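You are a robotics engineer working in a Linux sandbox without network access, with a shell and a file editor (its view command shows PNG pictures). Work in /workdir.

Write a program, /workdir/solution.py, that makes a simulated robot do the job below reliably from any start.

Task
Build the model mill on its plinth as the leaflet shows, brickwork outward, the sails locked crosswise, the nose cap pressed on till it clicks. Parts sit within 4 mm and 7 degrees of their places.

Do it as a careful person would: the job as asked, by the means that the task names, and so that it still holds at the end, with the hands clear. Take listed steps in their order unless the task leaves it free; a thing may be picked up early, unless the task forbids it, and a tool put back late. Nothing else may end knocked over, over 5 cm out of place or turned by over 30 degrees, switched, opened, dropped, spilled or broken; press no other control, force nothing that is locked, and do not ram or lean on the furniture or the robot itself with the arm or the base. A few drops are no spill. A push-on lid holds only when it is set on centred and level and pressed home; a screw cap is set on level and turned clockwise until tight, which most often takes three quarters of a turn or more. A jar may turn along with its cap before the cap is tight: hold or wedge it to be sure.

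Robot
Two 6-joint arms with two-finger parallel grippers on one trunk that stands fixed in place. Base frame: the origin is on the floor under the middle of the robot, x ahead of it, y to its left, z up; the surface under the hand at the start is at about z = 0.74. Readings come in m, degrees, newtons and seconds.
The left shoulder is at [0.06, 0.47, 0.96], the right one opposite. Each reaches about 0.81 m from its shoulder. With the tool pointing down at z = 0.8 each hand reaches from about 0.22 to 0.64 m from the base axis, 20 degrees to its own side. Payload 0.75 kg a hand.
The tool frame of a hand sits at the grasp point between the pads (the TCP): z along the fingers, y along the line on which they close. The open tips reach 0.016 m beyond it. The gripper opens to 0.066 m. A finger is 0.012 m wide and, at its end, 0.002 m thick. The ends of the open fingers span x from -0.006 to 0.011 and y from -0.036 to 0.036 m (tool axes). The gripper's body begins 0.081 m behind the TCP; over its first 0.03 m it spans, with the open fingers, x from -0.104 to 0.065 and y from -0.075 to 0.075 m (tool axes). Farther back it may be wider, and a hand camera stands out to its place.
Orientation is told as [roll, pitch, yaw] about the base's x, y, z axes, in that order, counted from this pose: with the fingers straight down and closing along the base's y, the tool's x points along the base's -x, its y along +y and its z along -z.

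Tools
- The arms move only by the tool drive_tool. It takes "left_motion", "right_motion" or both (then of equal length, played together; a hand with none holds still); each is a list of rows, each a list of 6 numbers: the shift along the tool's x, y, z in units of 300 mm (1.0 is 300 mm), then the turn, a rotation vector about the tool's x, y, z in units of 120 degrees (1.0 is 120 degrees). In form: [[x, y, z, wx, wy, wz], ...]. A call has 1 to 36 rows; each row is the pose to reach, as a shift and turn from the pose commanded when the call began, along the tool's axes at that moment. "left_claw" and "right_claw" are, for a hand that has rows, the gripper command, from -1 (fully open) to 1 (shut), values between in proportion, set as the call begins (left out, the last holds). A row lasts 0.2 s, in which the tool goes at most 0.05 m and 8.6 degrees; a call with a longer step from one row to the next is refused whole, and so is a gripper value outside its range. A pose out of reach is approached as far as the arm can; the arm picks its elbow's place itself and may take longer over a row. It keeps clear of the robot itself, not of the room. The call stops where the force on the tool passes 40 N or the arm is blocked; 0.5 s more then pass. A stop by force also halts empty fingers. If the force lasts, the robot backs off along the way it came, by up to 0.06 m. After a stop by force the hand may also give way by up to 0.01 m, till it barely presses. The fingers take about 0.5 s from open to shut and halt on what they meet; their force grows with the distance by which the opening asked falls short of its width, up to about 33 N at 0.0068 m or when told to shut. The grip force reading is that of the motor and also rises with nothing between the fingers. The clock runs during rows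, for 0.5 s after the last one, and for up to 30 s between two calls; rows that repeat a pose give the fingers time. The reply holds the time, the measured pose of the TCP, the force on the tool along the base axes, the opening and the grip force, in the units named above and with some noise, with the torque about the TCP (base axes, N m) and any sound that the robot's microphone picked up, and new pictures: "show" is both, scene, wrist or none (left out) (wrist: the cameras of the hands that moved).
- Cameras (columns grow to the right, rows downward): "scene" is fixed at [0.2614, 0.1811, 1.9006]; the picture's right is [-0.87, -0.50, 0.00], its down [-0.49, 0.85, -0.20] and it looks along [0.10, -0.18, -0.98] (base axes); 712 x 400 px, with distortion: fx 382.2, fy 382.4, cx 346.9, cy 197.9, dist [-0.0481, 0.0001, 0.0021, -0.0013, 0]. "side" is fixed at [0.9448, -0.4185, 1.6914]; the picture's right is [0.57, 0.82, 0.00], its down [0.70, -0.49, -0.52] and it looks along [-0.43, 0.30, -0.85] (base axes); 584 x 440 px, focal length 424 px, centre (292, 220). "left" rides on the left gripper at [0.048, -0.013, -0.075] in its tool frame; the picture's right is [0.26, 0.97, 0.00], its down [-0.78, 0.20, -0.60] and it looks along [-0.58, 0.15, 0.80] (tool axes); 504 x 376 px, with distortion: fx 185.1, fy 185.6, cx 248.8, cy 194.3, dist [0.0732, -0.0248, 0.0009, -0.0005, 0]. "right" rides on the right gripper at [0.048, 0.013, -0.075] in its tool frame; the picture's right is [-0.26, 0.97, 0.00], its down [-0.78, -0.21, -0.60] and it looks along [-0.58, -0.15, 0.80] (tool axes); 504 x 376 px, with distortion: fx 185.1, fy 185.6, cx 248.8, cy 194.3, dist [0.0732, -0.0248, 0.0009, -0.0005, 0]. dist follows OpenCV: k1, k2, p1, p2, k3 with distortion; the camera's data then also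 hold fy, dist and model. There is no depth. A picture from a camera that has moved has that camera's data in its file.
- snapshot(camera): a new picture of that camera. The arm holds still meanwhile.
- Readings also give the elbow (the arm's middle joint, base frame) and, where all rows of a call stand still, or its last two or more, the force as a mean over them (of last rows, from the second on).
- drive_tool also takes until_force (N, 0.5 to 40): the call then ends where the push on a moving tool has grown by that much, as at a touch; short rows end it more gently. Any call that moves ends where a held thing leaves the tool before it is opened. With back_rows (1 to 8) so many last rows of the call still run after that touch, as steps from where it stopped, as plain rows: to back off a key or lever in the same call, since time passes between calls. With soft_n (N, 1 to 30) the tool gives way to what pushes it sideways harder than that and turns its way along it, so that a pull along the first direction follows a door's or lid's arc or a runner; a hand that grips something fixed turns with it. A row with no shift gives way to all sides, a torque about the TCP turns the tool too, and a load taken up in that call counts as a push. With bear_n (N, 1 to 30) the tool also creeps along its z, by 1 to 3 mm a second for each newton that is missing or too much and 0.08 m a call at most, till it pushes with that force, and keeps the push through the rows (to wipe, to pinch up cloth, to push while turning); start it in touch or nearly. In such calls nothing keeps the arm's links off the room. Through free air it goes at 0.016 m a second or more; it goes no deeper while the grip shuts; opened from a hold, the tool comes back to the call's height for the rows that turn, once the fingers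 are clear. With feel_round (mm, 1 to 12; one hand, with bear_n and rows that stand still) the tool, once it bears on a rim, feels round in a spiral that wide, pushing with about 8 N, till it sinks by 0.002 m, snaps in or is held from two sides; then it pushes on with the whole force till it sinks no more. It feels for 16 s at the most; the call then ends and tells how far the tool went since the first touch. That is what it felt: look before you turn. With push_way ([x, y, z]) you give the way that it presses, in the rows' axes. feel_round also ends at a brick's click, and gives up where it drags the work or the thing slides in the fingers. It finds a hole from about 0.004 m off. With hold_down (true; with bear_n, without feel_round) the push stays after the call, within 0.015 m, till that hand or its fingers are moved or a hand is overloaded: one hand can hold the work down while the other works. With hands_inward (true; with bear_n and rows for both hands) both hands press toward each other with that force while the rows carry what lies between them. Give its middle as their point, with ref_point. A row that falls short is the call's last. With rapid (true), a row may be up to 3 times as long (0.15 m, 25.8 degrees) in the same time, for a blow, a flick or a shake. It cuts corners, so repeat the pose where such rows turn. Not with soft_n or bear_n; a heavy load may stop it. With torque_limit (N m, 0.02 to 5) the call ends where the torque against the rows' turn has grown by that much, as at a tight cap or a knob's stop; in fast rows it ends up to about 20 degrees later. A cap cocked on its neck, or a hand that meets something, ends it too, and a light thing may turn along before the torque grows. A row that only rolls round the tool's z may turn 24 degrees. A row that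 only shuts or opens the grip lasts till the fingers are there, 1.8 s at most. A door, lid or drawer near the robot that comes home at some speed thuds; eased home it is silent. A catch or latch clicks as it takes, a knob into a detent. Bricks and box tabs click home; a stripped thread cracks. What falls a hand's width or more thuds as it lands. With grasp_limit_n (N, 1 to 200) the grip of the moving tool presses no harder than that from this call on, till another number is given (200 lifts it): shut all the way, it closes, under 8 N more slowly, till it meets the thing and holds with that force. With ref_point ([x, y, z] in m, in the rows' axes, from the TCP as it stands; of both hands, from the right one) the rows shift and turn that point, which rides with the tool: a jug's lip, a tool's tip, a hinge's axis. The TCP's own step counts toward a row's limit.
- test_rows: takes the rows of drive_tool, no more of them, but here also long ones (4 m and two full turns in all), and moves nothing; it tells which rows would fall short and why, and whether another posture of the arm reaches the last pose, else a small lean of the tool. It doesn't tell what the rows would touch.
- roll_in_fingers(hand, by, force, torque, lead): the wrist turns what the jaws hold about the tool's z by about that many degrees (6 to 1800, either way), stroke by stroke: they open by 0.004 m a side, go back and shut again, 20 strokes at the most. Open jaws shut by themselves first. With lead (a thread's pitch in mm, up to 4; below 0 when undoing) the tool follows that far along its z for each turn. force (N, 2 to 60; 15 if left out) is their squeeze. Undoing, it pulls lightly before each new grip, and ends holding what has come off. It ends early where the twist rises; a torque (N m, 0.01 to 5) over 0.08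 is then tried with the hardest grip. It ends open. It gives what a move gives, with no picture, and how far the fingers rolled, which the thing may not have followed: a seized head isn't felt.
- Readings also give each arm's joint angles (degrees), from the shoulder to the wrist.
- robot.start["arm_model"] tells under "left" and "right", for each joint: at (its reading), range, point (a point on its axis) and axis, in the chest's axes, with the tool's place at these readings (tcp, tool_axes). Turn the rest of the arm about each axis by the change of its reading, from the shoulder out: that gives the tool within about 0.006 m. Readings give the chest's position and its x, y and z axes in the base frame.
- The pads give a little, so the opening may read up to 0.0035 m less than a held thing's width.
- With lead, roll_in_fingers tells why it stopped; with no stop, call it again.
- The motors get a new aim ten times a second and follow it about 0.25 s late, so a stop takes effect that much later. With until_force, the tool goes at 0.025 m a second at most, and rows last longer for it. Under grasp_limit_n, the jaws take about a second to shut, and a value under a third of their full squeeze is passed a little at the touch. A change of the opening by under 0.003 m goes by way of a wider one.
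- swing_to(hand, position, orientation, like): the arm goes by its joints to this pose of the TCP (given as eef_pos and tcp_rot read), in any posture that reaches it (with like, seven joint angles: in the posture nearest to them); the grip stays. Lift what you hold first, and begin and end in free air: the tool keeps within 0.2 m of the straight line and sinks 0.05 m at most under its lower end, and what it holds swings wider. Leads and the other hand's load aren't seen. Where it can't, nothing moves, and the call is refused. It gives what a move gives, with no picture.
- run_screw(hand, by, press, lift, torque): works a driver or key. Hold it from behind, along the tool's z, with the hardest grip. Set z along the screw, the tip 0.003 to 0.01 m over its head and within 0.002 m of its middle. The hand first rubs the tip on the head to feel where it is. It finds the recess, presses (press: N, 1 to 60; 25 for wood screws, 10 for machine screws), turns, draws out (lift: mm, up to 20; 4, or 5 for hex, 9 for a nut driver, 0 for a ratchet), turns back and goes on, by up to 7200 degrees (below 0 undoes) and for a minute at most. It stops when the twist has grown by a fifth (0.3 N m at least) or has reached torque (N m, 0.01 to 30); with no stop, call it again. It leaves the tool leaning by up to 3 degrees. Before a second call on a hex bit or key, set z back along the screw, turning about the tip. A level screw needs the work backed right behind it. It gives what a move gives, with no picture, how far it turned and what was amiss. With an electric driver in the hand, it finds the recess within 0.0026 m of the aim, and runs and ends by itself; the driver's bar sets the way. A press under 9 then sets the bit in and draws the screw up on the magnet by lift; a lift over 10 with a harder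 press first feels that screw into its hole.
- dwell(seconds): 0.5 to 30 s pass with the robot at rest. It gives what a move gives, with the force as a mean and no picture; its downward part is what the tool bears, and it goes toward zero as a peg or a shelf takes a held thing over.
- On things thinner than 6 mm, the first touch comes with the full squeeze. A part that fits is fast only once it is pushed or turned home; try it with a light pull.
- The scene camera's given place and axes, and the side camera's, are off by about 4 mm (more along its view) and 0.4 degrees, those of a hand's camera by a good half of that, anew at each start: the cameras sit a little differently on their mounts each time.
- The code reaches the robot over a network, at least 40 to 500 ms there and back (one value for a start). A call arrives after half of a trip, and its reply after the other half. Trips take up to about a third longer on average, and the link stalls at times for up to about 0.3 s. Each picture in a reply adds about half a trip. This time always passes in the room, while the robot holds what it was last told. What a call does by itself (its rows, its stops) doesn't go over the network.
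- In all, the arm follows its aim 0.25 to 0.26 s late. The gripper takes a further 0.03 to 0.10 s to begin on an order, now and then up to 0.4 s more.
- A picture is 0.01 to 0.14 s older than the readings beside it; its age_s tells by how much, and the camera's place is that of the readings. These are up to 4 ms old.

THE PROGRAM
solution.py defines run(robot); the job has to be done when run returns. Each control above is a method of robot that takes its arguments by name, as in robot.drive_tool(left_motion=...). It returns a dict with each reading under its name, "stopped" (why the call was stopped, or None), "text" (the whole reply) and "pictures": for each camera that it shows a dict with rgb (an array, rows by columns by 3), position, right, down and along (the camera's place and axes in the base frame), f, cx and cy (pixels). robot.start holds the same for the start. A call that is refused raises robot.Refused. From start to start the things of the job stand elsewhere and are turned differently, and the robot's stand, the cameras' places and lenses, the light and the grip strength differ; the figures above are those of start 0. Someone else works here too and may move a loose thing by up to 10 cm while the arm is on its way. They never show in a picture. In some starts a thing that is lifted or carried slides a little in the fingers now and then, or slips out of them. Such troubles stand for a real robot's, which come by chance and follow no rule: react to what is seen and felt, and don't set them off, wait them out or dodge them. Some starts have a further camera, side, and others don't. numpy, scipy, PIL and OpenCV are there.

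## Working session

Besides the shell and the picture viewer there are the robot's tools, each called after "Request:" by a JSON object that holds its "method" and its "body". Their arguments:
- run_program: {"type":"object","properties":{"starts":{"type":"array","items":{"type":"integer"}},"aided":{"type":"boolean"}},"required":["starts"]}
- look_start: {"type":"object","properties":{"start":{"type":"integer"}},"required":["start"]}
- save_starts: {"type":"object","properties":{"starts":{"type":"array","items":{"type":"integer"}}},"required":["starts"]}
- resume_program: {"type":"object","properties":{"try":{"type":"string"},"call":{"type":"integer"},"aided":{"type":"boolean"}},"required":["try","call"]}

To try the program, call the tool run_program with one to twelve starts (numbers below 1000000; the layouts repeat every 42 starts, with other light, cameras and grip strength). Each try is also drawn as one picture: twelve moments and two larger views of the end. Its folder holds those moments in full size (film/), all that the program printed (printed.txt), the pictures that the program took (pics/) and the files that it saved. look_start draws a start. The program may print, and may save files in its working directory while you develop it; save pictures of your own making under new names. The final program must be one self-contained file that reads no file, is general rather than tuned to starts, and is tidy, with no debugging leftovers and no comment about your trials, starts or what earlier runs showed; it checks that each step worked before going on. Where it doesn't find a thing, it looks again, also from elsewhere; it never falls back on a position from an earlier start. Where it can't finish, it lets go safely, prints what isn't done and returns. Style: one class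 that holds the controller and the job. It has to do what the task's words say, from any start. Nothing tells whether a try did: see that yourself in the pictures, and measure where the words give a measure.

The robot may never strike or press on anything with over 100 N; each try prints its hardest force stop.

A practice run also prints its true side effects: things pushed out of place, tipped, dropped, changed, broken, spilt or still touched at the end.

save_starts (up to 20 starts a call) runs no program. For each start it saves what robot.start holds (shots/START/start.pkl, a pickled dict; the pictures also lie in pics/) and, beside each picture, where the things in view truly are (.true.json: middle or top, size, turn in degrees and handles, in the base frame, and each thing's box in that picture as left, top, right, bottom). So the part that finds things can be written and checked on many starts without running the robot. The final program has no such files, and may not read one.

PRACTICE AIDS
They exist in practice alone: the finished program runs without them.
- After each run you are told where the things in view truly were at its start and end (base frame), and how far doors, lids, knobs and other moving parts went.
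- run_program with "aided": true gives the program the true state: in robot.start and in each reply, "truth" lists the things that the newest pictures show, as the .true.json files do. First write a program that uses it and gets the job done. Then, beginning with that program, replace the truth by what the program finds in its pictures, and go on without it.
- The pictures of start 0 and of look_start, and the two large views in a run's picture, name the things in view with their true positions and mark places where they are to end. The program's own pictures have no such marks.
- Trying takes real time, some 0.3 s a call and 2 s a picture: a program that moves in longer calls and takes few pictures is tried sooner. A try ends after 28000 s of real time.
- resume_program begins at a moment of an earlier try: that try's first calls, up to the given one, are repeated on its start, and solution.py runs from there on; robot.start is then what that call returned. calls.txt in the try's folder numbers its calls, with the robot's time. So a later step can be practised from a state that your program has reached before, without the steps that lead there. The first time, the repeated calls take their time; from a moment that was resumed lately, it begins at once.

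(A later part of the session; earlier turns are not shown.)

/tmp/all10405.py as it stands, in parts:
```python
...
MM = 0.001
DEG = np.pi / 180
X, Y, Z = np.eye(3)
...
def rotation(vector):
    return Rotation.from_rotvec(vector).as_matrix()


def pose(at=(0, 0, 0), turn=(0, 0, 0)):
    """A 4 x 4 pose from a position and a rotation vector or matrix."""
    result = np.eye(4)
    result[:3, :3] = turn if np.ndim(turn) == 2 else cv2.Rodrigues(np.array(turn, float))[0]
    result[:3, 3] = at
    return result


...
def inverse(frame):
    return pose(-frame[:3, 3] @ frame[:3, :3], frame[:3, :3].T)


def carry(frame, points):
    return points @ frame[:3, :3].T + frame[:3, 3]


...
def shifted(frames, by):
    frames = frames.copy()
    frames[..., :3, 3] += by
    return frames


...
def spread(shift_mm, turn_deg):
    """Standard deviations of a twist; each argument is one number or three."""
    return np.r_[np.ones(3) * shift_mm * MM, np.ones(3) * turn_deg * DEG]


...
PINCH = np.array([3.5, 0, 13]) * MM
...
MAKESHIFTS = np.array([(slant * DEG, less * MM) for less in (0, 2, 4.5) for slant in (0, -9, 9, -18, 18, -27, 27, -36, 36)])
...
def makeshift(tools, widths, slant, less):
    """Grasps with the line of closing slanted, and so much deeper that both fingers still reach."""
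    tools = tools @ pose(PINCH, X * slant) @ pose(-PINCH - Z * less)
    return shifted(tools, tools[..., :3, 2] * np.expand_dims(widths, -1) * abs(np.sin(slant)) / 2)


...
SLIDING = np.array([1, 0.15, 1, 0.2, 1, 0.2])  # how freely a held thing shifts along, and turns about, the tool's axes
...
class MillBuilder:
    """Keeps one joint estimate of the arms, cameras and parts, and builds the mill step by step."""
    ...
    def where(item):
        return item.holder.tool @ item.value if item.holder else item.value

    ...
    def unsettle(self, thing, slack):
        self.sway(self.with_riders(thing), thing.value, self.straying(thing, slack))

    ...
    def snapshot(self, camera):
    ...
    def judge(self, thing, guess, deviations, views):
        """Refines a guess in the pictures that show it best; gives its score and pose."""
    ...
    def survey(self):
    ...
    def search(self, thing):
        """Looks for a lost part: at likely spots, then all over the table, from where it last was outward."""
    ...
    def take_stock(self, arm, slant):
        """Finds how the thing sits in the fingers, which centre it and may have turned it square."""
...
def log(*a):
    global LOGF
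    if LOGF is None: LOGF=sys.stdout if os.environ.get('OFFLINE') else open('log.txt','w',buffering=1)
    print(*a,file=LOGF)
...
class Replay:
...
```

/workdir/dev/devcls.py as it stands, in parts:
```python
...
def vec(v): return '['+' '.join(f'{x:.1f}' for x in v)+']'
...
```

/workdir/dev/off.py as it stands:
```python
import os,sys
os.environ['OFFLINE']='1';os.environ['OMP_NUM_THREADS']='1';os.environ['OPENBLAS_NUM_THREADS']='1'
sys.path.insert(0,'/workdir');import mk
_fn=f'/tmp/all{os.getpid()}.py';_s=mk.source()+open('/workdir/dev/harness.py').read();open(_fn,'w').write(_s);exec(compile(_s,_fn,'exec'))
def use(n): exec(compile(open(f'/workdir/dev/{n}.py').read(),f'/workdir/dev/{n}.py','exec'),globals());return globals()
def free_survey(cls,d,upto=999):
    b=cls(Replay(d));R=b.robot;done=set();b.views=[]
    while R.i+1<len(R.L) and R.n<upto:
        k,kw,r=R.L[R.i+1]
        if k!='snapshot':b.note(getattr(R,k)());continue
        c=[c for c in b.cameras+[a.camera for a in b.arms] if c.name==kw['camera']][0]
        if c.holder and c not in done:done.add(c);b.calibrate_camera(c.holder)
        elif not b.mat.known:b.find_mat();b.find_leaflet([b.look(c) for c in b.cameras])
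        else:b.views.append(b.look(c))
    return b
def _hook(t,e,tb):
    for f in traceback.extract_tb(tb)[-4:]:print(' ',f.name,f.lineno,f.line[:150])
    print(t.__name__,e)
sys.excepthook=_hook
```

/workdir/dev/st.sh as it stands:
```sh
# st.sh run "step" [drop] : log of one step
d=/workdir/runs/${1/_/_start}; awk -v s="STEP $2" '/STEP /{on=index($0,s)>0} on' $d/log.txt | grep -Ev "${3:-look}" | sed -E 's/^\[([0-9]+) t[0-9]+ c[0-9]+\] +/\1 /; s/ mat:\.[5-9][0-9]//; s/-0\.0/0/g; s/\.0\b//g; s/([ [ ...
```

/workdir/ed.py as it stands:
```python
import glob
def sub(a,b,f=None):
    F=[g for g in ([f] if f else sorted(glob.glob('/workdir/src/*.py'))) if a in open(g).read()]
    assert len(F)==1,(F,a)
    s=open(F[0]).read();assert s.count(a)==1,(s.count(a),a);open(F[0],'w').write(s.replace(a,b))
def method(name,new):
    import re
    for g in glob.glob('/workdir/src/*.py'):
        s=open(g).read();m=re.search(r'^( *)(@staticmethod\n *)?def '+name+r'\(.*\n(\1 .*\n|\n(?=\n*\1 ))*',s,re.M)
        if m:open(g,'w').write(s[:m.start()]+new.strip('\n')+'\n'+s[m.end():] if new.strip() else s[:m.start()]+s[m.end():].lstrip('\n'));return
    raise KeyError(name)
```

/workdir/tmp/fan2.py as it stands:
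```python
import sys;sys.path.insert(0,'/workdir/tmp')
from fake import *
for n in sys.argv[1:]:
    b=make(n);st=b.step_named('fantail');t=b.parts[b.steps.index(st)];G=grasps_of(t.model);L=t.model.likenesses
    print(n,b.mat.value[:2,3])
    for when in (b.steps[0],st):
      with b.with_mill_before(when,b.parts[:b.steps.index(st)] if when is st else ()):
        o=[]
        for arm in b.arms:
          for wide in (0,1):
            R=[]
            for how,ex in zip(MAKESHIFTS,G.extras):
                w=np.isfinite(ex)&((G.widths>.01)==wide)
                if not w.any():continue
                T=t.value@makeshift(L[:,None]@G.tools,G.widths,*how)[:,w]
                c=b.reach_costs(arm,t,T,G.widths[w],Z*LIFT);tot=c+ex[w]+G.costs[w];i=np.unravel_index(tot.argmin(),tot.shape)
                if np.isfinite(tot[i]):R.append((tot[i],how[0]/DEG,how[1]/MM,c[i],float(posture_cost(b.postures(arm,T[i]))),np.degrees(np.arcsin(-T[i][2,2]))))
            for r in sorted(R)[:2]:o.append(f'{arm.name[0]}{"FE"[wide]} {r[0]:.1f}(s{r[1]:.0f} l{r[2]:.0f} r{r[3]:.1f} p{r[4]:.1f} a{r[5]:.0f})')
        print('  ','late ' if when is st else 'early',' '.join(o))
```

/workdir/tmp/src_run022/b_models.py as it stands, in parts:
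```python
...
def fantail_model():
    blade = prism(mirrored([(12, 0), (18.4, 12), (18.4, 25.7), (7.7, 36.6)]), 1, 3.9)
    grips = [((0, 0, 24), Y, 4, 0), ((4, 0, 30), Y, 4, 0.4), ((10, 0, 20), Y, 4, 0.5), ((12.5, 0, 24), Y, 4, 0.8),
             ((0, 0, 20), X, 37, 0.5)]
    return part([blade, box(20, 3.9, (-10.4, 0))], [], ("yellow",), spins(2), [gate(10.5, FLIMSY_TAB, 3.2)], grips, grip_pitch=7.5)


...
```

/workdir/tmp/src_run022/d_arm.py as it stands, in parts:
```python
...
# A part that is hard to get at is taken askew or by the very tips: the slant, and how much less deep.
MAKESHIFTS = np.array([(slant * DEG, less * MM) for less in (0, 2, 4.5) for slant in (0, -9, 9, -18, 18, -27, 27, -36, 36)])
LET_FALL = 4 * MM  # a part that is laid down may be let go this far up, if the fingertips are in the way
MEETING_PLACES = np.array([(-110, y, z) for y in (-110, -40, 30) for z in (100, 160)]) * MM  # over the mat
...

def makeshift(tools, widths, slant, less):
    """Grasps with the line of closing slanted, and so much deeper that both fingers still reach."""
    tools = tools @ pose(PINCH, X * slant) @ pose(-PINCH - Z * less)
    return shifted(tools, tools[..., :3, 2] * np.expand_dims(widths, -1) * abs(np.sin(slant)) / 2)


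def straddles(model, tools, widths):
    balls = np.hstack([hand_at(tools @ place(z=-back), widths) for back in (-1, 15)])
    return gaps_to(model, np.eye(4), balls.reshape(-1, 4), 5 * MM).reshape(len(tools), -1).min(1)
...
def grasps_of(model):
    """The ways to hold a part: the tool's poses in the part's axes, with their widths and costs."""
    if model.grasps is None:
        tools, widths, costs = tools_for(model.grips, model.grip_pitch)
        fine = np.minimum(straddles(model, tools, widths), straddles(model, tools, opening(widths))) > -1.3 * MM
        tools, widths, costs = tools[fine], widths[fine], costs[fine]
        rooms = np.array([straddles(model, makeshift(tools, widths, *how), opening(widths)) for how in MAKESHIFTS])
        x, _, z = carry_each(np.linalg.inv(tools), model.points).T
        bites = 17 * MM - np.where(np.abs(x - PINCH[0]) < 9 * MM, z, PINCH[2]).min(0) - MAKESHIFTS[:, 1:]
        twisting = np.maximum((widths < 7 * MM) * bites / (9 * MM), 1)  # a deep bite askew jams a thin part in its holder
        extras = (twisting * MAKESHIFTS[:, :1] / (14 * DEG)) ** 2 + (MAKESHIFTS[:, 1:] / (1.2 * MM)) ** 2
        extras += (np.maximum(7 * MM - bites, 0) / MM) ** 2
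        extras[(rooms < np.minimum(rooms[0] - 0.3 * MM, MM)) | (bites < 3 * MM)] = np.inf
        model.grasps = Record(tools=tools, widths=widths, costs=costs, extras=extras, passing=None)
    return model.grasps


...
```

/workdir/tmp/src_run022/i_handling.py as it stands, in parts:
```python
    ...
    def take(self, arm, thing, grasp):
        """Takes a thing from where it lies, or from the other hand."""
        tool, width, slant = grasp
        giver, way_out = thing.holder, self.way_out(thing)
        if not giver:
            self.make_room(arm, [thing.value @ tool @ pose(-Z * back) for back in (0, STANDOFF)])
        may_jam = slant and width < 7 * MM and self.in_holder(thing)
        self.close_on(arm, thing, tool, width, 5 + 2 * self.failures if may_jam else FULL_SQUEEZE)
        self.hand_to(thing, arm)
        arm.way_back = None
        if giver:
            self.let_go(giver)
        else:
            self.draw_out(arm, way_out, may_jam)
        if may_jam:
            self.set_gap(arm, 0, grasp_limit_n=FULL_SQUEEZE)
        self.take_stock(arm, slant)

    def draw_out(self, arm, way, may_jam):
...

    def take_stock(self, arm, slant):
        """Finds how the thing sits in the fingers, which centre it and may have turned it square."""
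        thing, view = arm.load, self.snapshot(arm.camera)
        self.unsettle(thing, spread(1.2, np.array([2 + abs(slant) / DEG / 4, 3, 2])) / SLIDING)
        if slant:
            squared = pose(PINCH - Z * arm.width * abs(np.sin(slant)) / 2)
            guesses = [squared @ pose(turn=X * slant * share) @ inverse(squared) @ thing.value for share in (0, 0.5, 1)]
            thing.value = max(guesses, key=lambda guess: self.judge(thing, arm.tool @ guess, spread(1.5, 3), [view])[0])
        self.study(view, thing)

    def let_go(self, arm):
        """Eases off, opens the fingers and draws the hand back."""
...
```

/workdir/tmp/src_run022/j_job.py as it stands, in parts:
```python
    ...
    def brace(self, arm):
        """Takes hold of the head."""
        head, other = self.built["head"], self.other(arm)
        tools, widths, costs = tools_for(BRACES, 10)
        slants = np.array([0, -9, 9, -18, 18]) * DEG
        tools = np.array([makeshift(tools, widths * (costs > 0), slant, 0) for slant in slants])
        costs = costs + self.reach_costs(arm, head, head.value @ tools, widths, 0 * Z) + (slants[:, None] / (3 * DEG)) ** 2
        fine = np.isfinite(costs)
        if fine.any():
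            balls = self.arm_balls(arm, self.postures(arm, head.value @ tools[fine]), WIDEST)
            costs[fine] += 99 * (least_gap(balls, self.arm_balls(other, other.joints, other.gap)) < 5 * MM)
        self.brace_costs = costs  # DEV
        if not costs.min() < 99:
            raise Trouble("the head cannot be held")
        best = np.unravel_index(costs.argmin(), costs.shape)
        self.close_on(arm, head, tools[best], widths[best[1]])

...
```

View /workdir/tmp/a.png

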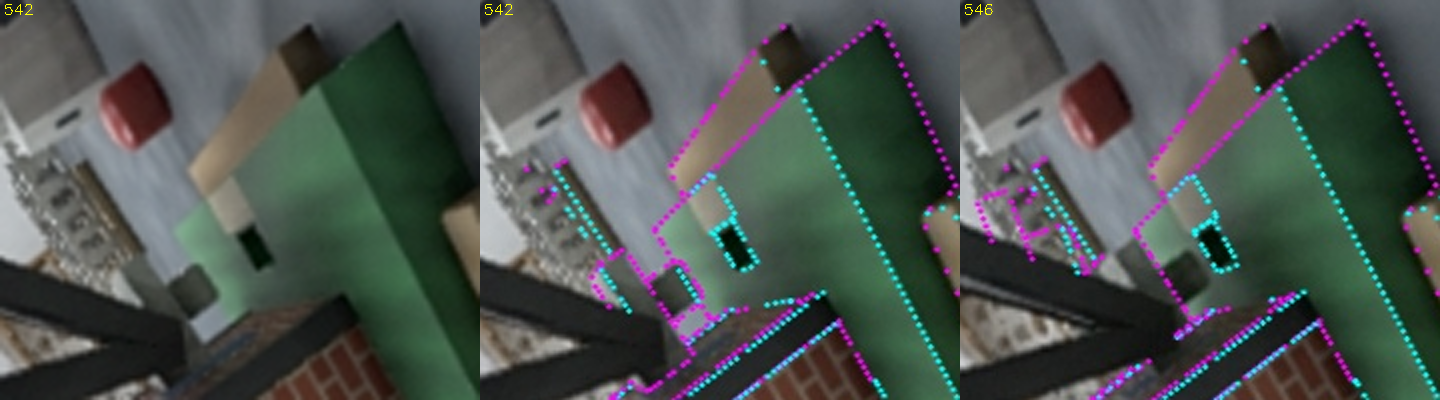

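```bash
cd /workdir; for s in 93 100 107; do echo == $s; bash dev/st.sh 022_$s "right window" 'look|STEP|lined|drawn|took' | sed 's/ base.*//' | awk '{printf "%s | ", $0} END{print ""}' | sed -E 's/[0-9]+ saw //g; s/ v([.0-9]+) \[[^]]*\]/v\1/g'; done; echo == 101; bash dev/st.sh 022_101 "door wall" 'look|STEP|lined|drawn|took' | sed 's/ base.*//' | awk '{printf "%s | ", $0} END{print ""}' | sed -E 's/[0-9]+ saw //g; s/ v([.0-9]+) \[[^]]*\]/v\1/g'; echo == 89;  bash dev/st.sh 022_89 "right window" 'look|STEP|lined|drawn|took' | tail -8| sed 's/ base.*//' | awk '{printf "%s | ", $0} END{print ""}' | sed -E 's/[0-9]+ saw //g; s/ v([.0-9]+) \[[^]]*\]/v\1/g'; python3 - <<'EOF'
import re,glob,numpy as np,collections
R=collections.defaultdict(list)
for d in glob.glob('/workdir/runs/022_start*'):
    for l in open(d+'/log.txt'):
        m=re.search(r'STEP (.*)',l)
        if m:st=m.group(1)
        m=re.search(r'saw \[([^]]*)\]',l)
        if m:last=np.array(m.group(1).split(),float)
        m=re.search(r' left \[([^]]*)\] base',l)
        if m:R[st].append(np.r_[last,np.array(m.group(1).split(),float)])
np.set_printoptions(precision=1,suppress=True,linewidth=200)
for k,v in R.items():v=np.array(v);print(f'{k[:11]:11}','held',v[:,:6].mean(0),'left',v[:,6:].mean(0),'sd',v[:,6:].std(0))
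EOF
```

```text
== 93
110 take left left window wall cost 2.4 w 6 slant 0 at [0 0 41] dir [.7 0 -.7] | 125 fit right window wall left [-65.6 56.3 56.3 48.1 56.7 -93.6] | [-.8 2.1 41.3 -.1 .2 -.1]v0 | [.1 .8 10.8 -.4 -.2 0]v1 | [-.4 .9 10.7 -.2 0 -.3]v1 | [-.1 -1.1 10.9 -.5 .3 -.7]v0 | [0 -.4 11.4 -.3 -.1 .2]v1 | [.4 -2 11 -.4 0 -1.2]v1 | [.2 -1.5 11.3 -.5 -.7 -1.1]v1 | [-.2 -.1 11 -.2 0 -.9]v1 | [-.2 1.1 10.8 -.1 -.3 .2]v1 | [-.3 1.5 11.2 -.2 0 2.3]v1 | [-.3 -1.5 11 -.4 -.1 1.1]v1 | [.3 -3 10.8 -.7 .3 3.3]v1 | 215 TROUBLE the right window wall does not go in <pass_gate | 216 fit right window wall left [-66.9 54.3 64.6 61.6 51 -104.8] | [0 -.9 45.3 .1 1.1 -.8]v0 | [0 -1.4 44.6 0 2.2 -.9]v0 | [.2 1.2 43.2 -.1 .5 .1]v.8 | [.3 -.4 8.1 0 -.4 -.3]v1 | [.5 -.8 .9 0 .1 0]v0 | 255 left [0 -.5 .9 -.1 .7 .5] | 255 DONE right window wall [0 -.5 .9 -.1 .7 .5] | 
== 100
113 take left back window wall cost 3.9 w 6 slant 0 at [0 0 41] dir [.7 0 -.7] | 127 fit right window wall left [-61.7 64.3 40.4 46.1 60.1 -77.6] | [-.5 -.3 42.3 -1.2 .1 -.2]v0 | [-.1 0 11.6 -.4 -.4 .1]v1 | [-.1 .8 10.9 -.5 -.3 -.4]v1 | [-.1 -1.6 11 -.7 -.2 .5]v1 | [1.3 -1 10.9 -.4 -.4 -.4]v1 | [0 .5 10.9 -.5 -.8 .6]v1 | [-.3 -1.7 10.9 -.5 -.5 -.7]v1 | [.7 -1.4 10.9 -.3 -.6 -.8]v1 | [-.4 .9 10.8 -.4 -.2 -.5]v1 | [.6 -1.8 11 -.7 0 .8]v1 | [.1 0 10.9 -.3 -.8 -1]v1 | 211 TROUBLE the right window wall does not go in <pass_gate | 212 fit right window wall left [-62 60.4 50.4 53.9 52 -82.3] | [.8 0 40.9 0 -.3 -.7]v0 | [.6 1.2 10.1 -.2 -.3 -.3]v1 | [1.7 .4 9.8 -.2 -.9 -.2]v0 | [.7 1.5 10.6 -.4 -.2 .2]v1 | [2.6 -1.8 12.3 -.7 -2 0]v0 | [.9 1.1 7 -.1 0 .4]v1 | [1.2 .9 0 -.1 -.6 .3]v0 | 257 left [1.5 -.3 .4 -.2 -.3 -.6] | 257 DONE right window wall [1.5 -.3 .4 -.2 -.3 -.6] | 
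== 107
110 take left right window wall cost 3.9 w 6 slant 0 at [0 0 41] dir [.7 0 -.7] | 124 fit right window wall left [-61 63.5 41.9 45 59.4 -79.5] | [-.4 1.4 39.8 -.3 .1 0]v0 | [.4 -1.4 11.2 -.6 -.4 .2]v1 | [-.1 -1 11.5 -.6 -.4 .2]v1 | [-.1 -1.2 11.2 -.6 -.5 -.7]v1 | [0 -2.9 11 -.6 -.6 -.9]v1 | [.2 -.2 11.1 -.7 -.5 .7]v1 | [0 -1.8 11.4 -.6 -.9 -2.3]v1 | [-.3 -2.5 11.7 -.7 -.9 .2]v1 | [-.3 -1 11.7 -.4 -.2 -1.1]v1 | [-.1 -3.5 11.8 -.5 -.8 -.3]v1 | [-.3 -2.4 11.3 -1.4 -.1 -1.4]v1 | 211 TROUBLE the right window wall does not go in <pass_gate | 212 fit right window wall left [-61.3 62.5 44.7 47.4 57 -78.8] | [-.4 .6 43.2 .1 -.2 .3]v0 | [.4 .8 7.4 -.4 .1 .3]v1 | [.4 -.7 -.2 -.5 .7 -.2]v0 | 236 left [.7 -.5 .7 -.3 0 .1] | 236 DONE right window wall [.7 -.5 .7 -.3 0 .1] | 
== 101
163 take left door wall cost 1.5 w 6 slant 0 at [0 0 41] dir [0 0 -1] | 176 fit door wall left [-55.3 59.2 39 .6 81.1 34.5] | [.5 1.7 46.6 .4 .8 -.1]v0 | [-.6 -.5 40.4 0 .3 -.1]v.8 | [.4 .6 11 .4 -.4 -.1]v1 | [-.2 1.4 9.8 .4 -.5 -.2]v1 | [.5 1.5 8.9 -.1 -.5 -.3]v0 | [-.2 -1.1 11.3 0 -.1 -.1]v1 | [.7 .3 10.3 .2 -.7 -.3]v1 | [.6 .3 10.4 0 -.6 -.4]v0 | [.5 -.9 11 0 -.2 -1.8]v1 | [.5 1.1 10.7 .2 -.4 1.4]v1 | [.7 1.4 10.4 .1 -.7 1.5]v0 | [-.1 -.1 10.9 0 -.2 1.2]v1 | [.2 -.7 10.8 0 -.3 -4.3]v1 | [.6 .9 10.7 -.1 -.3 .8]v1 | [.5 1.9 10.5 -.2 -.2 .9]v0 | [-.1 -1 12.2 .3 -.3 1.5]v1 | 273 TROUBLE the door wall does not go in <pass_gate | 274 fit door wall left [-54.5 60.3 36.8 -1.9 83.1 35.4] | [.1 .8 47.2 .1 .5 -.2]v0 | [-1.5 .2 42.1 0 .5 -.4]v.8 | [-.7 1.3 12 .2 0 -.1]v1 | [-.6 1.8 8.1 .2 -.3 .1]v1 | [-.2 1.8 .4 0 -.4 .1]v0 | 317 left [.1 .5 .5 .6 0 0] | 317 DONE door wall [.1 .5 .5 .6 0 0] | 
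== 89
[1 -.2 11.6 -.1 -.3 -.2]v1 | [1 -2.7 11.4 -.7 -.2 -.6]v1 | [1 -2.1 10.4 -1 -.7 -3.5]v1 | [1.1 -3.4 10.8 -2 -.3 -3.5]v0 | [.1 .6 8.1 -.2 -.1 .6]v1 | [.1 .1 1 .2 -.2 .2]v0 | 253 left [-.2 -.5 1 -.1 .4 .2] | 253 DONE right window wall [-.2 -.5 1 -.1 .4 .2] | 
back window held [-0.3 -0.4  0.7  0.1  0.2  0.1] left [-0.2 -0.2  0.6 -0.1  0.1  0.1] sd [0.2 0.1 0.1 0.1 0.1 0.2]
right windo held [ 0.3 -0.4  0.8 -0.1 -0.   0. ] left [ 0.3 -0.3  0.8 -0.1 -0.   0. ] sd [0.4 0.2 0.2 0.2 0.3 0.3]
door wall   held [ 0.2  0.2  0.8 -0.  -0.1 -0. ] left [ 0.2 -0.2  0.7 -0.  -0.   0. ] sd [0.2 0.4 0.2 0.3 0.3 0.2]
left window held [-0.6  0.   0.6  0.1  0.1 -0. ] left [-0.2  0.   0.7 -0.1  0.1  0. ] sd [0.4 0.9 0.3 1.1 0.2 0.1]
doorstep    held [ 0.1 -0.3  0.2 -0.2  0.2  0.1] left [ 0.1 -0.   0.2  0.3 -0.1  0.2] sd [0.2 0.3 0.2 0.6 0.5 0.2]
deck        held [ 0.2 -0.6  0.9 -0.1  0.  -0.1] left [ 0.2 -0.5  0.6 -0.3 -0.  -0.2] sd [0.7 0.5 0.1 0.5 0.2 0.4]
back railin held [ 0.   0.1  0.7 -0.8 -0.   0.2] left [-0.   0.   0.7 -0.1  0.1  0.1] sd [0.2 0.2 0.1 0.4 0.2 0.2]
left railin held [-0.2 -0.3  0.9 -0.8  0.1  0.1] left [-0.1  0.   0.9 -0.3 -0.   0.1] sd [0.3 0.3 0.4 0.6 0.4 0.3]
right raili held [ 0.1  0.3  1.2 -0.7 -0.1 -0.3] left [ 0.  -0.3  1.1 -0.7  0.3 -0.2] sd [0.1 0.7 0.5 1.5 0.3 0.2]
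front raili held [-0.  -0.1  0.8 -0.2  0.2  0.5] left [ 0.1 -0.3  0.8 -0.5 -0.   0.2] sd [0.2 0.4 0.2 0.7 0.2 0.3]
wide storey held [ 0.2 -0.   0.6  0.1 -0.2  0.3] left [0.1 0.1 0.  0.2 0.1 0.1] sd [0.2 0.4 0.2 0.3 0.2 0.4]
medium stor held [-0.3 -0.2  0.4 -0.4 -0.3 -0.6] left [-0.1 -0.2 -0.  -0.3 -0.2 -0.5] sd [0.5 0.4 0.3 0.4 0.4 0.4]
narrow stor held [ 0.2  0.2 -0.2 -0.  -0.3  0.3] left [ 0.1  0.  -0.   0.   0.1  0.4] sd [0.2 0.2 0.1 0.3 0.2 0.3]
head        held [ 0.1  0.7  0.6 -0.5 -0.1 -0.5] left [ 0.1 -0.1 -0.1 -0.1  0.2 -0.3] sd [0.3 0.2 0.2 0.5 0.3 1.2]
fantail     held [ 0.1 -0.4  0.7 -0.1 -1.  -0.1] left [ 0.1  0.1  0.4 -0.2 -0.1  0.1] sd [0.3 0.4 0.3 0.7 0.5 0.7]
roof        held [ 0.1  0.1  0.   0.1 -0.  -0.1] left [ 0.1  0.1  0.1 -0.1  0.1  0.1] sd [0.4 0.4 0.2 1.1 0.4 0.2]
ring        held [ 0.1 -0.   0.4 -0.7 -0.6  0. ] left [-0.3  0.2  0.6  0.7 -1.2  0. ] sd [0.6 0.5 0.6 3.8 3.4 0. ]
dark sail   held [0.1 0.1 0.3 0.1 0.  0. ] left [-0.6 -0.5  0.4  4.3 -3.2  0. ] sd [0.3 0.2 0.2 0.6 0.2 0. ]
light sail  held [-0.6  0.5  0.7  0.1  0.4  0.3] left [-0.9  0.3  1.1  1.8  2.5  0.5] sd [0.8 0.2 1.  1.6 0.8 0.5]
nose cap    held [-0.1 -0.1  2.6  0.2  0.2  0. ] left [ 0.2 -0.3 -0.   0.7  0.1  0. ] sd [0.4 1.3 0.7 2.8 1.5 0. ]
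```

```bash
cd /workdir; for s in 92 93 99 100; do echo == $s; bash dev/st.sh 022_$s "doorstep" 'look|STEP|lined|drawn|saw|left \[' | cut -c1-120 | head -9; done; echo; bash dev/st.sh 022_93 "medium storey" 'STEP|lined|drawn|saw|left \[' | cut -c1-120 | head -24; python3 - <<'EOF'
import re,glob,numpy as np,collections
R=collections.defaultdict(list);Y={'back':90,'righ':0,'door':-90,'left':180,'fron':270,'fant':0,'roof':0}
for d in glob.glob('/workdir/runs/022_start*'):
    for l in open(d+'/log.txt'):
        m=re.search(r'\]  fit (.*) (left|right) \[(\S+)',l)
        if m:st=m.group(1);az=np.radians(float(m.group(3))-Y.get(st[:4],0));arm=m.group(2)
        m=re.search(r'saw \[([^]]*)\] v([\d.]+) \[([^]]*)\]',l)
        if m and float(m.group(2))>.6 and st[:4] in Y and st!='doorstep':
            s=np.array(m.group(1).split(),float);p=np.array(m.group(3).split(),float)
            if (10.3<s[2]<14 if 'wall' in st else 8<s[2]<14):R[st[:9]+arm].append((p[0]*np.cos(az)+p[1]*np.sin(az),-p[0]*np.sin(az)+p[1]*np.cos(az)))
for k,v in R.items():print(k,len(v),np.mean(v,0).round(1),np.std(v,0).round(1))
EOF
```

```text
== 92
294 inspect doorstep .34 [0 0 0 0 0 0] at [184.2 -317.8 -4.7] up [-.4 -.1 .9]
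294 TROUBLE the doorstep is not where it was seen <inspect
294 search doorstep
306 found .72 [-38.3 446.8 2.8] up [-1 0 0]
311 inspect doorstep .61 [-.1 -.1 .1 .1 -.1 -.2] at [-37.8 447 2.9] up [-1 0 0]
311 take left doorstep cost 10.4 w 32 slant 0 at [5 0 7] dir [1 0 -.3]
322 took gap 31.3 31.3 [.2 -.1 .6 -.4 0 -.1]
322 change lay [-130.1 130.7 10.5] up [-.7 0 .7]
334 inspect doorstep .73 [-3.8 1.3 .9 .7 -.7 .2] at [-129.1 130.4 10.9] up [-.8 0 .6]
== 93
343 inspect doorstep .46 [1.7 -2.8 -2.6 -24.1 -106.5 -29.7] at [244.5 -192.5 -2.9] up [.1 0 1]
343 TROUBLE no grasp was found for the doorstep <choose_pick
347 inspect doorstep .44 [0 0 0 0 0 0] at [244.6 -193.4 -3.2] up [.1 0 1]
347 TROUBLE the doorstep is not where it was seen <inspect
347 search doorstep
357 found .79 [-31.9 361.2 12.9] up [0 0 1]
361 inspect doorstep .83 [0 0 -.2 .1 -.1 -.2] at [-32.1 360.2 12.7] up [0 0 1]
361 take left doorstep cost 2.5 w 32 slant 0 at [5 0 7] dir [.5 0 -.9]
371 took gap 31.3 31.3 [-.1 -.1 0 .3 -1.3 .1]
== 99
327 inspect doorstep .21 [0 0 0 0 0 0] at [-155.4 -409.1 -8.9] up [-.7 0 .7]
327 TROUBLE the doorstep is not where it was seen <inspect
327 search doorstep
337 found .90 [-30.6 321.9 12.5] up [0 0 1]
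341 inspect doorstep .83 [.1 .1 -.2 .1 0 0] at [-30 322 12.3] up [0 0 1]
341 take left doorstep cost 2.1 w 32 slant 0 at [5 0 7] dir [.5 0 -.9]
355 took gap 31 31 [.7 0 .4 -.4 -.2 0]
376 DONE doorstep [.2 -.2 0 -.3 -.2 0]
== 100
342 inspect doorstep .48 [-3.5 4.1 7.3 6.7 -74.7 6.8] at [218.4 -222.5 -2.3] up [.8 .1 .6]
342 TROUBLE no grasp was found for the doorstep <choose_pick
347 inspect doorstep .53 [9.6 -2.1 -1.9 1.2 -9.4 -87.5] at [225.6 -224.4 3.4] up [0 .8 .5]
347 TROUBLE no grasp was found for the doorstep <choose_pick
352 inspect doorstep .34 [0 0 0 0 0 0] at [225.6 -224.4 3.4] up [0 .8 .5]
352 TROUBLE the doorstep is not where it was seen <inspect
352 search doorstep
362 found .87 [-23.5 367.5 12.5] up [0 0 1]
366 inspect doorstep .80 [-.1 -.1 -.2 -.1 .2 0] at [-24.1 366.8 12.5] up [0 0 1]

725 look r
727 look r
727 look r medistor:.92
727 look r medistor:.88
727 inspect medium storey .82 [-.3 .3 0 -.2 .3 -.3] at [-106.4 -117.7 27.9] up [0 0 1]
727 take right medium storey cost .1 w 24 slant 0 at [0 0 44] dir [-.3 0 -1]
732 look r medistor:.01
732 took gap 22.9 36.8 
732 TROUBLE the medium storey is not where the hand is <close_on
736 look r medistor:.08
738 look r
738 inspect medium storey .20 [0 0 0 0 0 0] at [-106.2 -117.7 27.8] up [0 0 1]
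738 TROUBLE the medium storey is not where it was seen <inspect
738 search medium storey
743 look s deck:.37
744 look s
746 look r
746 found .84 [-58.8 -179 28.1] up [0 0 1]
748 look r
750 look r doorwall:.25
750 look r medistor:.81
750 look r medistor:.85 doorwall:.25
750 inspect medium storey .82 [.1 .1 0 .2 -.1 -.1] at [-58.7 -178.6 27.6] up [0 0 1]
750 take right medium storey cost .5 w 24 slant 0 at [0 0 44] dir [0 .3 -1]
right rairight 14 [ 0.5 -0.1] [1.  1.3]
right winleft 52 [ 0.7 -0. ] [1.2 0.6]
door wallleft 12 [0.6 0.1] [1.  1.1]
left railright 4 [ 0.1 -0.9] [0.7 1.9]
fantailright 5 [-0.6  0.1] [0.4 1. ]
roofleft 2 [0.1 0.1] [0.4 0.1]
```

```bash
cd /workdir; python3 - <<'EOF'
import re,glob,numpy as np,collections
R=collections.defaultdict(list)
for d in glob.glob('/workdir/runs/02[12]_start*'):
    for l in open(d+'/log.txt'):
        m=re.search(r'inspect (.*) (\d\.\d\d) \[',l)
        if m:R[m.group(1)].append(int(float(m.group(2))*100))
for k,v in R.items():print(k,len(v),sorted(v)[:16])
EOF
cat > tmp/door.py <<'EOF'
import sys;sys.path.insert(0,'/workdir/dev')
from off import *
G=use('devcls');Dev=G['Dev'];vec=G['vec']
class D(Dev):
    def study(s,v,*f,**k):return MillBuilder.study(s,v,*f,**k)
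    def identify(s,t,spot,views):
        r=super().identify(t,spot,views)
        if t.name==sys.argv[1]:print('  ',vec(carry(inverse(s.mat.value),spot)[:2]*1e3),f'{r[0]:.2f}',end='')
        return r
    def likely_spots(s,t,v,c):return super().likely_spots(t,v,14 if t.name==sys.argv[1] else c)
    def find_missing(s,v):super().find_missing(v);raise SystemExit
for a in sys.argv[2:]:
    print(a,end=' ')
    try:D(Replay('/workdir/runs/'+a.replace('_','_start'))).survey()
    except SystemExit:print()
    except Diverged as e:print('div',e)
EOF
(python3 tmp/door.py doorstep 022_92 022_93 > tmp/o1 2>&1 & (python3 tmp/door.py doorstep 022_99 022_100; python3 tmp/door.py "wide storey" 022_110) > tmp/o2 2>&1; wait); cat tmp/o1 tmp/o2
```

```text
doorstep 46 [19, 21, 33, 34, 34, 44, 46, 48, 53, 60, 61, 62, 62, 67, 70, 70]
deck 26 [74, 75, 78, 79, 79, 79, 80, 80, 81, 83, 83, 83, 84, 84, 84, 85]
wide storey 22 [75, 76, 77, 78, 78, 79, 79, 80, 80, 80, 80, 82, 82, 83, 83, 83]
medium storey 26 [12, 20, 56, 64, 70, 70, 71, 72, 73, 74, 74, 75, 76, 76, 77, 77]
narrow storey 23 [4, 71, 72, 73, 73, 76, 76, 77, 77, 77, 78, 79, 80, 80, 81, 82]
head 23 [68, 70, 71, 73, 74, 77, 77, 78, 79, 79, 80, 80, 80, 80, 81, 81]
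fantail 31 [25, 61, 62, 64, 66, 66, 67, 68, 68, 70, 70, 70, 72, 72, 73, 76]
ring 32 [10, 10, 12, 32, 37, 45, 47, 48, 49, 51, 69, 69, 73, 74, 74, 76]
dark sail 15 [73, 74, 75, 79, 80, 80, 81, 81, 81, 81, 82, 83, 83, 83, 85]
nose cap 14 [75, 78, 79, 81, 81, 82, 83, 83, 85, 85, 86, 88, 89, 89]
door wall 1 [89]
left window wall 3 [49, 68, 94]
left railing 2 [64, 77]
roof 9 [80, 80, 81, 82, 84, 84, 85, 86, 88]
light sail 11 [73, 73, 79, 79, 81, 81, 82, 84, 85, 87, 89]
back window wall 2 [81, 95]
022_92    [175.0 -235.0] 0.35   [190.0 -170.0] 0.40   [185.0 -315.0] 0.46   [160.0 -425.0] 0.42   [85.0 -425.0] 0.25   [170.0 -285.0] 0.33   [-170.0 -420.0] 0.40   [50.0 -425.0] 0.43   [225.0 115.0] 0.64   [-45.0 -425.0] 0.33   [230.0 160.0] 0.62   [120.0 -425.0] 0.36   [225.0 -180.0] 0.48   [180.0 -400.0] 0.33
022_93    [180.0 -280.0] 0.31   [235.0 -220.0] 0.54   [-165.0 -425.0] 0.37   [165.0 -425.0] 0.47   [220.0 135.0] 0.46   [100.0 -425.0] 0.29   [215.0 -195.0] 0.34   [-30.0 365.0] 0.42   [175.0 295.0] 0.28   [220.0 210.0] 0.40   [70.0 -420.0] 0.27   [185.0 -250.0] 0.32   [130.0 -430.0] 0.36   [315.0 215.0] 0.54
022_99    [-120.0 -425.0] 0.34   [190.0 -155.0] 0.45   [-155.0 -425.0] 0.47   [-180.0 -110.0] 0.39   [-195.0 -75.0] 0.29   [-90.0 -420.0] 0.34   [55.0 -425.0] 0.33   [-55.0 -420.0] 0.30   [110.0 -425.0] 0.46   [225.0 -165.0] 0.57   [175.0 -415.0] 0.44   [-200.0 -355.0] 0.34   [-200.0 -485.0] 0.35   [-200.0 -135.0] 0.33
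022_100    [230.0 -250.0] 0.47   [175.0 -130.0] 0.33   [170.0 -100.0] 0.40   [195.0 -245.0] 0.49   [-170.0 -420.0] 0.38   [-200.0 -550.0] 0.16   [-200.0 -445.0] 0.18   [-175.0 -110.0] 0.24   [170.0 -420.0] 0.45   [260.0 -255.0] 0.45   [-25.0 365.0] 0.38   [-200.0 -340.0] 0.27   [-200.0 -130.0] 0.27   [-140.0 -425.0] 0.36
022_110    [90.0 175.0] 0.00   [-105.0 345.0] 0.16   [-105.0 240.0] 0.11   [-85.0 285.0] 0.17   [-105.0 195.0] 0.13   [-125.0 305.0] 0.16   [-5.0 -225.0] 0.20   [60.0 145.0] 0.38   [-65.0 325.0] 0.00   [105.0 135.0] 0.00   [-65.0 225.0] 0.19   [-65.0 -235.0] 0.17   [-65.0 180.0] 0.12   [50.0 190.0] 0.24   [90.0 175.0] 0.00   [-105.0 345.0] 0.14   [-110.0 300.0] 0.00   [-105.0 195.0] 0.12   [-110.0 250.0] 0.19   [-70.0 280.0] 0.15   [60.0 145.0] 0.50   [-65.0 325.0] 0.00   [-75.0 225.0] 0.21   [105.0 135.0] 0.00   [-10.0 -230.0] 0.15   [-65.0 180.0] 0.00   [50.0 190.0] 0.25   [135.0 170.0] 0.00
```

```bash
cd /workdir; cat > tmp/edit6.py <<'EOF'
import sys; sys.path.insert(0,'/workdir')
from ed import *
method('makeshift','''def makeshift(tools, widths, slant, less):
    """Grasps with the line of closing slanted, and so much deeper that both fingers still reach.
    A thin part is taken askew about its own upright, for any other twist would wedge it in its holder."""
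    tips = tools @ pose(PINCH)
    turns, thin = tips[..., :3, :3], widths[:, None, None] < THIN
    tips[..., :3, :3] = np.where(thin, rotation(Z * slant) @ turns, turns @ rotation(X * slant))
    return shifted(tips @ pose(-PINCH), tips[..., :3, 2] * (widths * abs(np.sin(slant)) / 2 - less)[:, None])
''')
sub('''for slant in (0, -9, 9, -18, 18, -27, 27, -36, 36)])
''','''for slant in sorted(range(-45, 46, 9), key=abs)])
THIN = 7 * MM
''')
sub('''makeshift(tools, widths * (costs > 0), slant, 0) for slant''','''makeshift(tools, widths, slant, (costs == 0) * widths * abs(np.sin(slant)) / 2) for slant''')
sub('''        twisting = np.maximum((widths < 7 * MM) * bites / (9 * MM), 1)  # a deep bite askew jams a thin part in its holder
        extras = (twisting * MAKESHIFTS[:, :1] / (14 * DEG)) ** 2 + (MAKESHIFTS[:, 1:] / (1.2 * MM)) ** 2
''','''        off_centre = tools[:, 0] @ np.r_[PINCH, 1] - tools[:, 0, 2] * (bites[0] - 4 * MM)
        cocking = np.where(widths < THIN, 0.4 + (off_centre / (20 * MM)) ** 2, 1)  # a thin part held askew by its side jams
        extras = cocking * (MAKESHIFTS[:, :1] / (14 * DEG)) ** 2 + (MAKESHIFTS[:, 1:] / (1.2 * MM)) ** 2
''')
sub('''slant and width < 7 * MM and''','''slant and width < THIN and''')
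sub('''        self.take_stock(arm, slant)
''','''        self.take_stock(arm, slant * (tool[2, :3] if width < THIN else X))
''')
method('take_stock','''    def take_stock(self, arm, slant):
        """Finds how the thing sits in the fingers, which centre it and may have turned it square."""
        thing, view = arm.load, self.snapshot(arm.camera)
        self.unsettle(thing, spread(1.2, np.array([2, 3, 2]) + np.abs(slant) / DEG / 4) / SLIDING)
        if slant.any():
            pivot = pose(PINCH - Z * arm.width * np.sin(np.linalg.norm(slant)) / 2)
            guesses = [pivot @ pose(turn=slant * share) @ inverse(pivot) @ thing.value for share in (0, 0.5, 1)]
            fits = [self.judge(thing, arm.tool @ guess, spread(2, 4), [view]) for guess in guesses]
            thing.value = guesses[np.argmax([score for score, _ in fits])]
        self.study(view, thing)
''')
sub('''((4, 0, 30), Y, 4, 0.4), ((10, 0, 20), Y, 4, 0.5), ((12.5, 0, 24), Y, 4, 0.8),''','''((4, 0, 30), Y, 4, 0.4), ((0, 0, 31), Y, 4, 0.4), ((10, 0, 20), Y, 4, 0.5),''')
EOF
python3 tmp/edit6.py; sed -i 's/R.append((tot\[i\],how\[0\]\/DEG/R.append((tot[i],how[0]\/DEG/; s/np.degrees(np.arcsin(-T\[i\]\[2,2\]))))/np.degrees(np.arcsin(-T[i][2,2])),(carry(inverse(t.value)@T[i],PINCH)[::2]*1e3).round()))/; s/a{r\[5\]:.0f})/a{r[5]:.0f} {r[6]})/; s/for wide in (0,1)/for wide in (0,)/' tmp/fan2.py; python3 tmp/fan2.py sv110 sv104 sv113 sv0 sv49 sv117 sv56 sv2 sv10 sv12 sv99 sv45
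```

```text
sv110 [ 0.5255 -0.0148]
   early rF 16.0(s-36 l2 r4.7 p2.2 a38 [-11.  21.]) rF 26.2(s-36 l4 r3.6 p1.6 a38 [-12.  22.])
   late  
sv104 [0.5124 0.0016]
   early rF 11.9(s-27 l2 r4.1 p2.6 a38 [-11.  21.]) rF 13.3(s-36 l2 r2.6 p2.3 a46 [-10.  21.])
   late  rF 8.5(s-27 l0 r3.2 p1.7 a31 [-9. 20.]) rF 10.6(s-27 l2 r2.6 p1.4 a31 [-11.  21.])
sv113 [ 0.5201 -0.0141]
   early rF 8.6(s-27 l0 r3.6 p1.9 a38 [-9. 19.]) rF 10.8(s-27 l2 r3.0 p1.5 a38 [-11.  21.])
   late  rF 7.7(s-27 l0 r2.4 p1.1 a30 [-9. 20.]) rF 10.0(s-27 l2 r2.0 p0.9 a30 [-11.  21.])
sv0 [ 0.528  -0.0034]
   early rF 14.8(s-36 l2 r3.5 p1.1 a38 [-11.  21.]) rF 25.3(s-36 l4 r2.7 p0.8 a38 [-12.  22.])
   late  rF 23.1(s-27 l4 r3.7 p2.8 a30 [-13.  22.]) rF 64.4(s-36 l4 r41.1 p0.6 a23 [-12.  21.])
sv49 [ 0.5306 -0.0208]
   early rF 9.0(s-27 l0 r4.0 p2.3 a38 [-9. 19.]) rF 11.1(s-27 l2 r3.3 p1.8 a38 [-11.  21.])
   late  rF 8.0(s-27 l0 r2.7 p1.4 a30 [-9. 20.]) rF 10.3(s-27 l2 r2.3 p1.1 a30 [-11.  21.])
sv117 [0.5233 0.0985]
   early lF 14.4(s36 l2 r3.6 p2.5 a45 [10. 21.]) lF 24.6(s36 l4 r2.5 p1.8 a45 [12. 22.])
   late  
sv56 [0.5168 0.0899]
   early lF 9.0(s27 l0 r4.3 p3.3 a45 [ 9. 19.]) lF 11.1(s27 l2 r3.6 p2.7 a45 [11. 21.])
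   late  
sv2 [0.5357 0.0058]
   early rF 12.2(s-27 l2 r4.4 p2.8 a38 [-11.  21.]) rF 13.3(s-36 l2 r2.5 p2.3 a45 [-10.  21.])
   late  rF 8.6(s-27 l0 r3.3 p2.0 a30 [-9. 20.]) rF 10.9(s-27 l2 r2.8 p1.7 a30 [-11.  21.])
sv10 [ 0.5288 -0.0008]
   early rF 10.0(s-27 l0 r5.0 p3.0 a37 [-9. 19.]) rF 12.0(s-27 l2 r4.2 p2.4 a37 [-11.  21.])
   late  rF 8.2(s-27 l0 r3.0 p1.9 a30 [-9. 20.]) rF 10.6(s-27 l2 r2.5 p1.5 a30 [-11.  21.])
sv12 [0.5221 0.0089]
   early rF 15.4(s-36 l2 r4.1 p1.6 a37 [-11.  21.]) rF 25.7(s-36 l4 r3.2 p1.1 a37 [-12.  22.])
   late  
sv99 [ 0.4713 -0.0038]
   early lF 60.4(s36 l4 r37.8 p1.7 a38 [12. 22.]) rF 1.5(s-18 l0 r0.3 p0.0 a45 [ 0. 31.]) rF 2.0(s-9 l0 r1.3 p0.9 a38 [-4. 30.])
   late  rF 1.9(s-18 l0 r0.5 p0.0 a45 [-4. 30.]) rF 2.0(s-9 l0 r1.3 p0.9 a38 [-4. 30.])
sv45 [0.474  0.0502]
   early lF 3.8(s18 l0 r2.3 p2.0 a37 [ 4. 30.]) lF 5.5(s27 l0 r0.8 p0.4 a45 [ 9. 19.]) rF 4.6(s-18 l0 r3.1 p2.1 a30 [ 1. 31.]) rF 6.6(s-27 l0 r1.8 p1.6 a45 [-9. 19.])
   late  rF 3.8(s-18 l0 r2.1 p1.7 a30 [-3. 30.]) rF 6.3(s-18 l2 r1.8 p1.4 a30 [-5. 31.])
```

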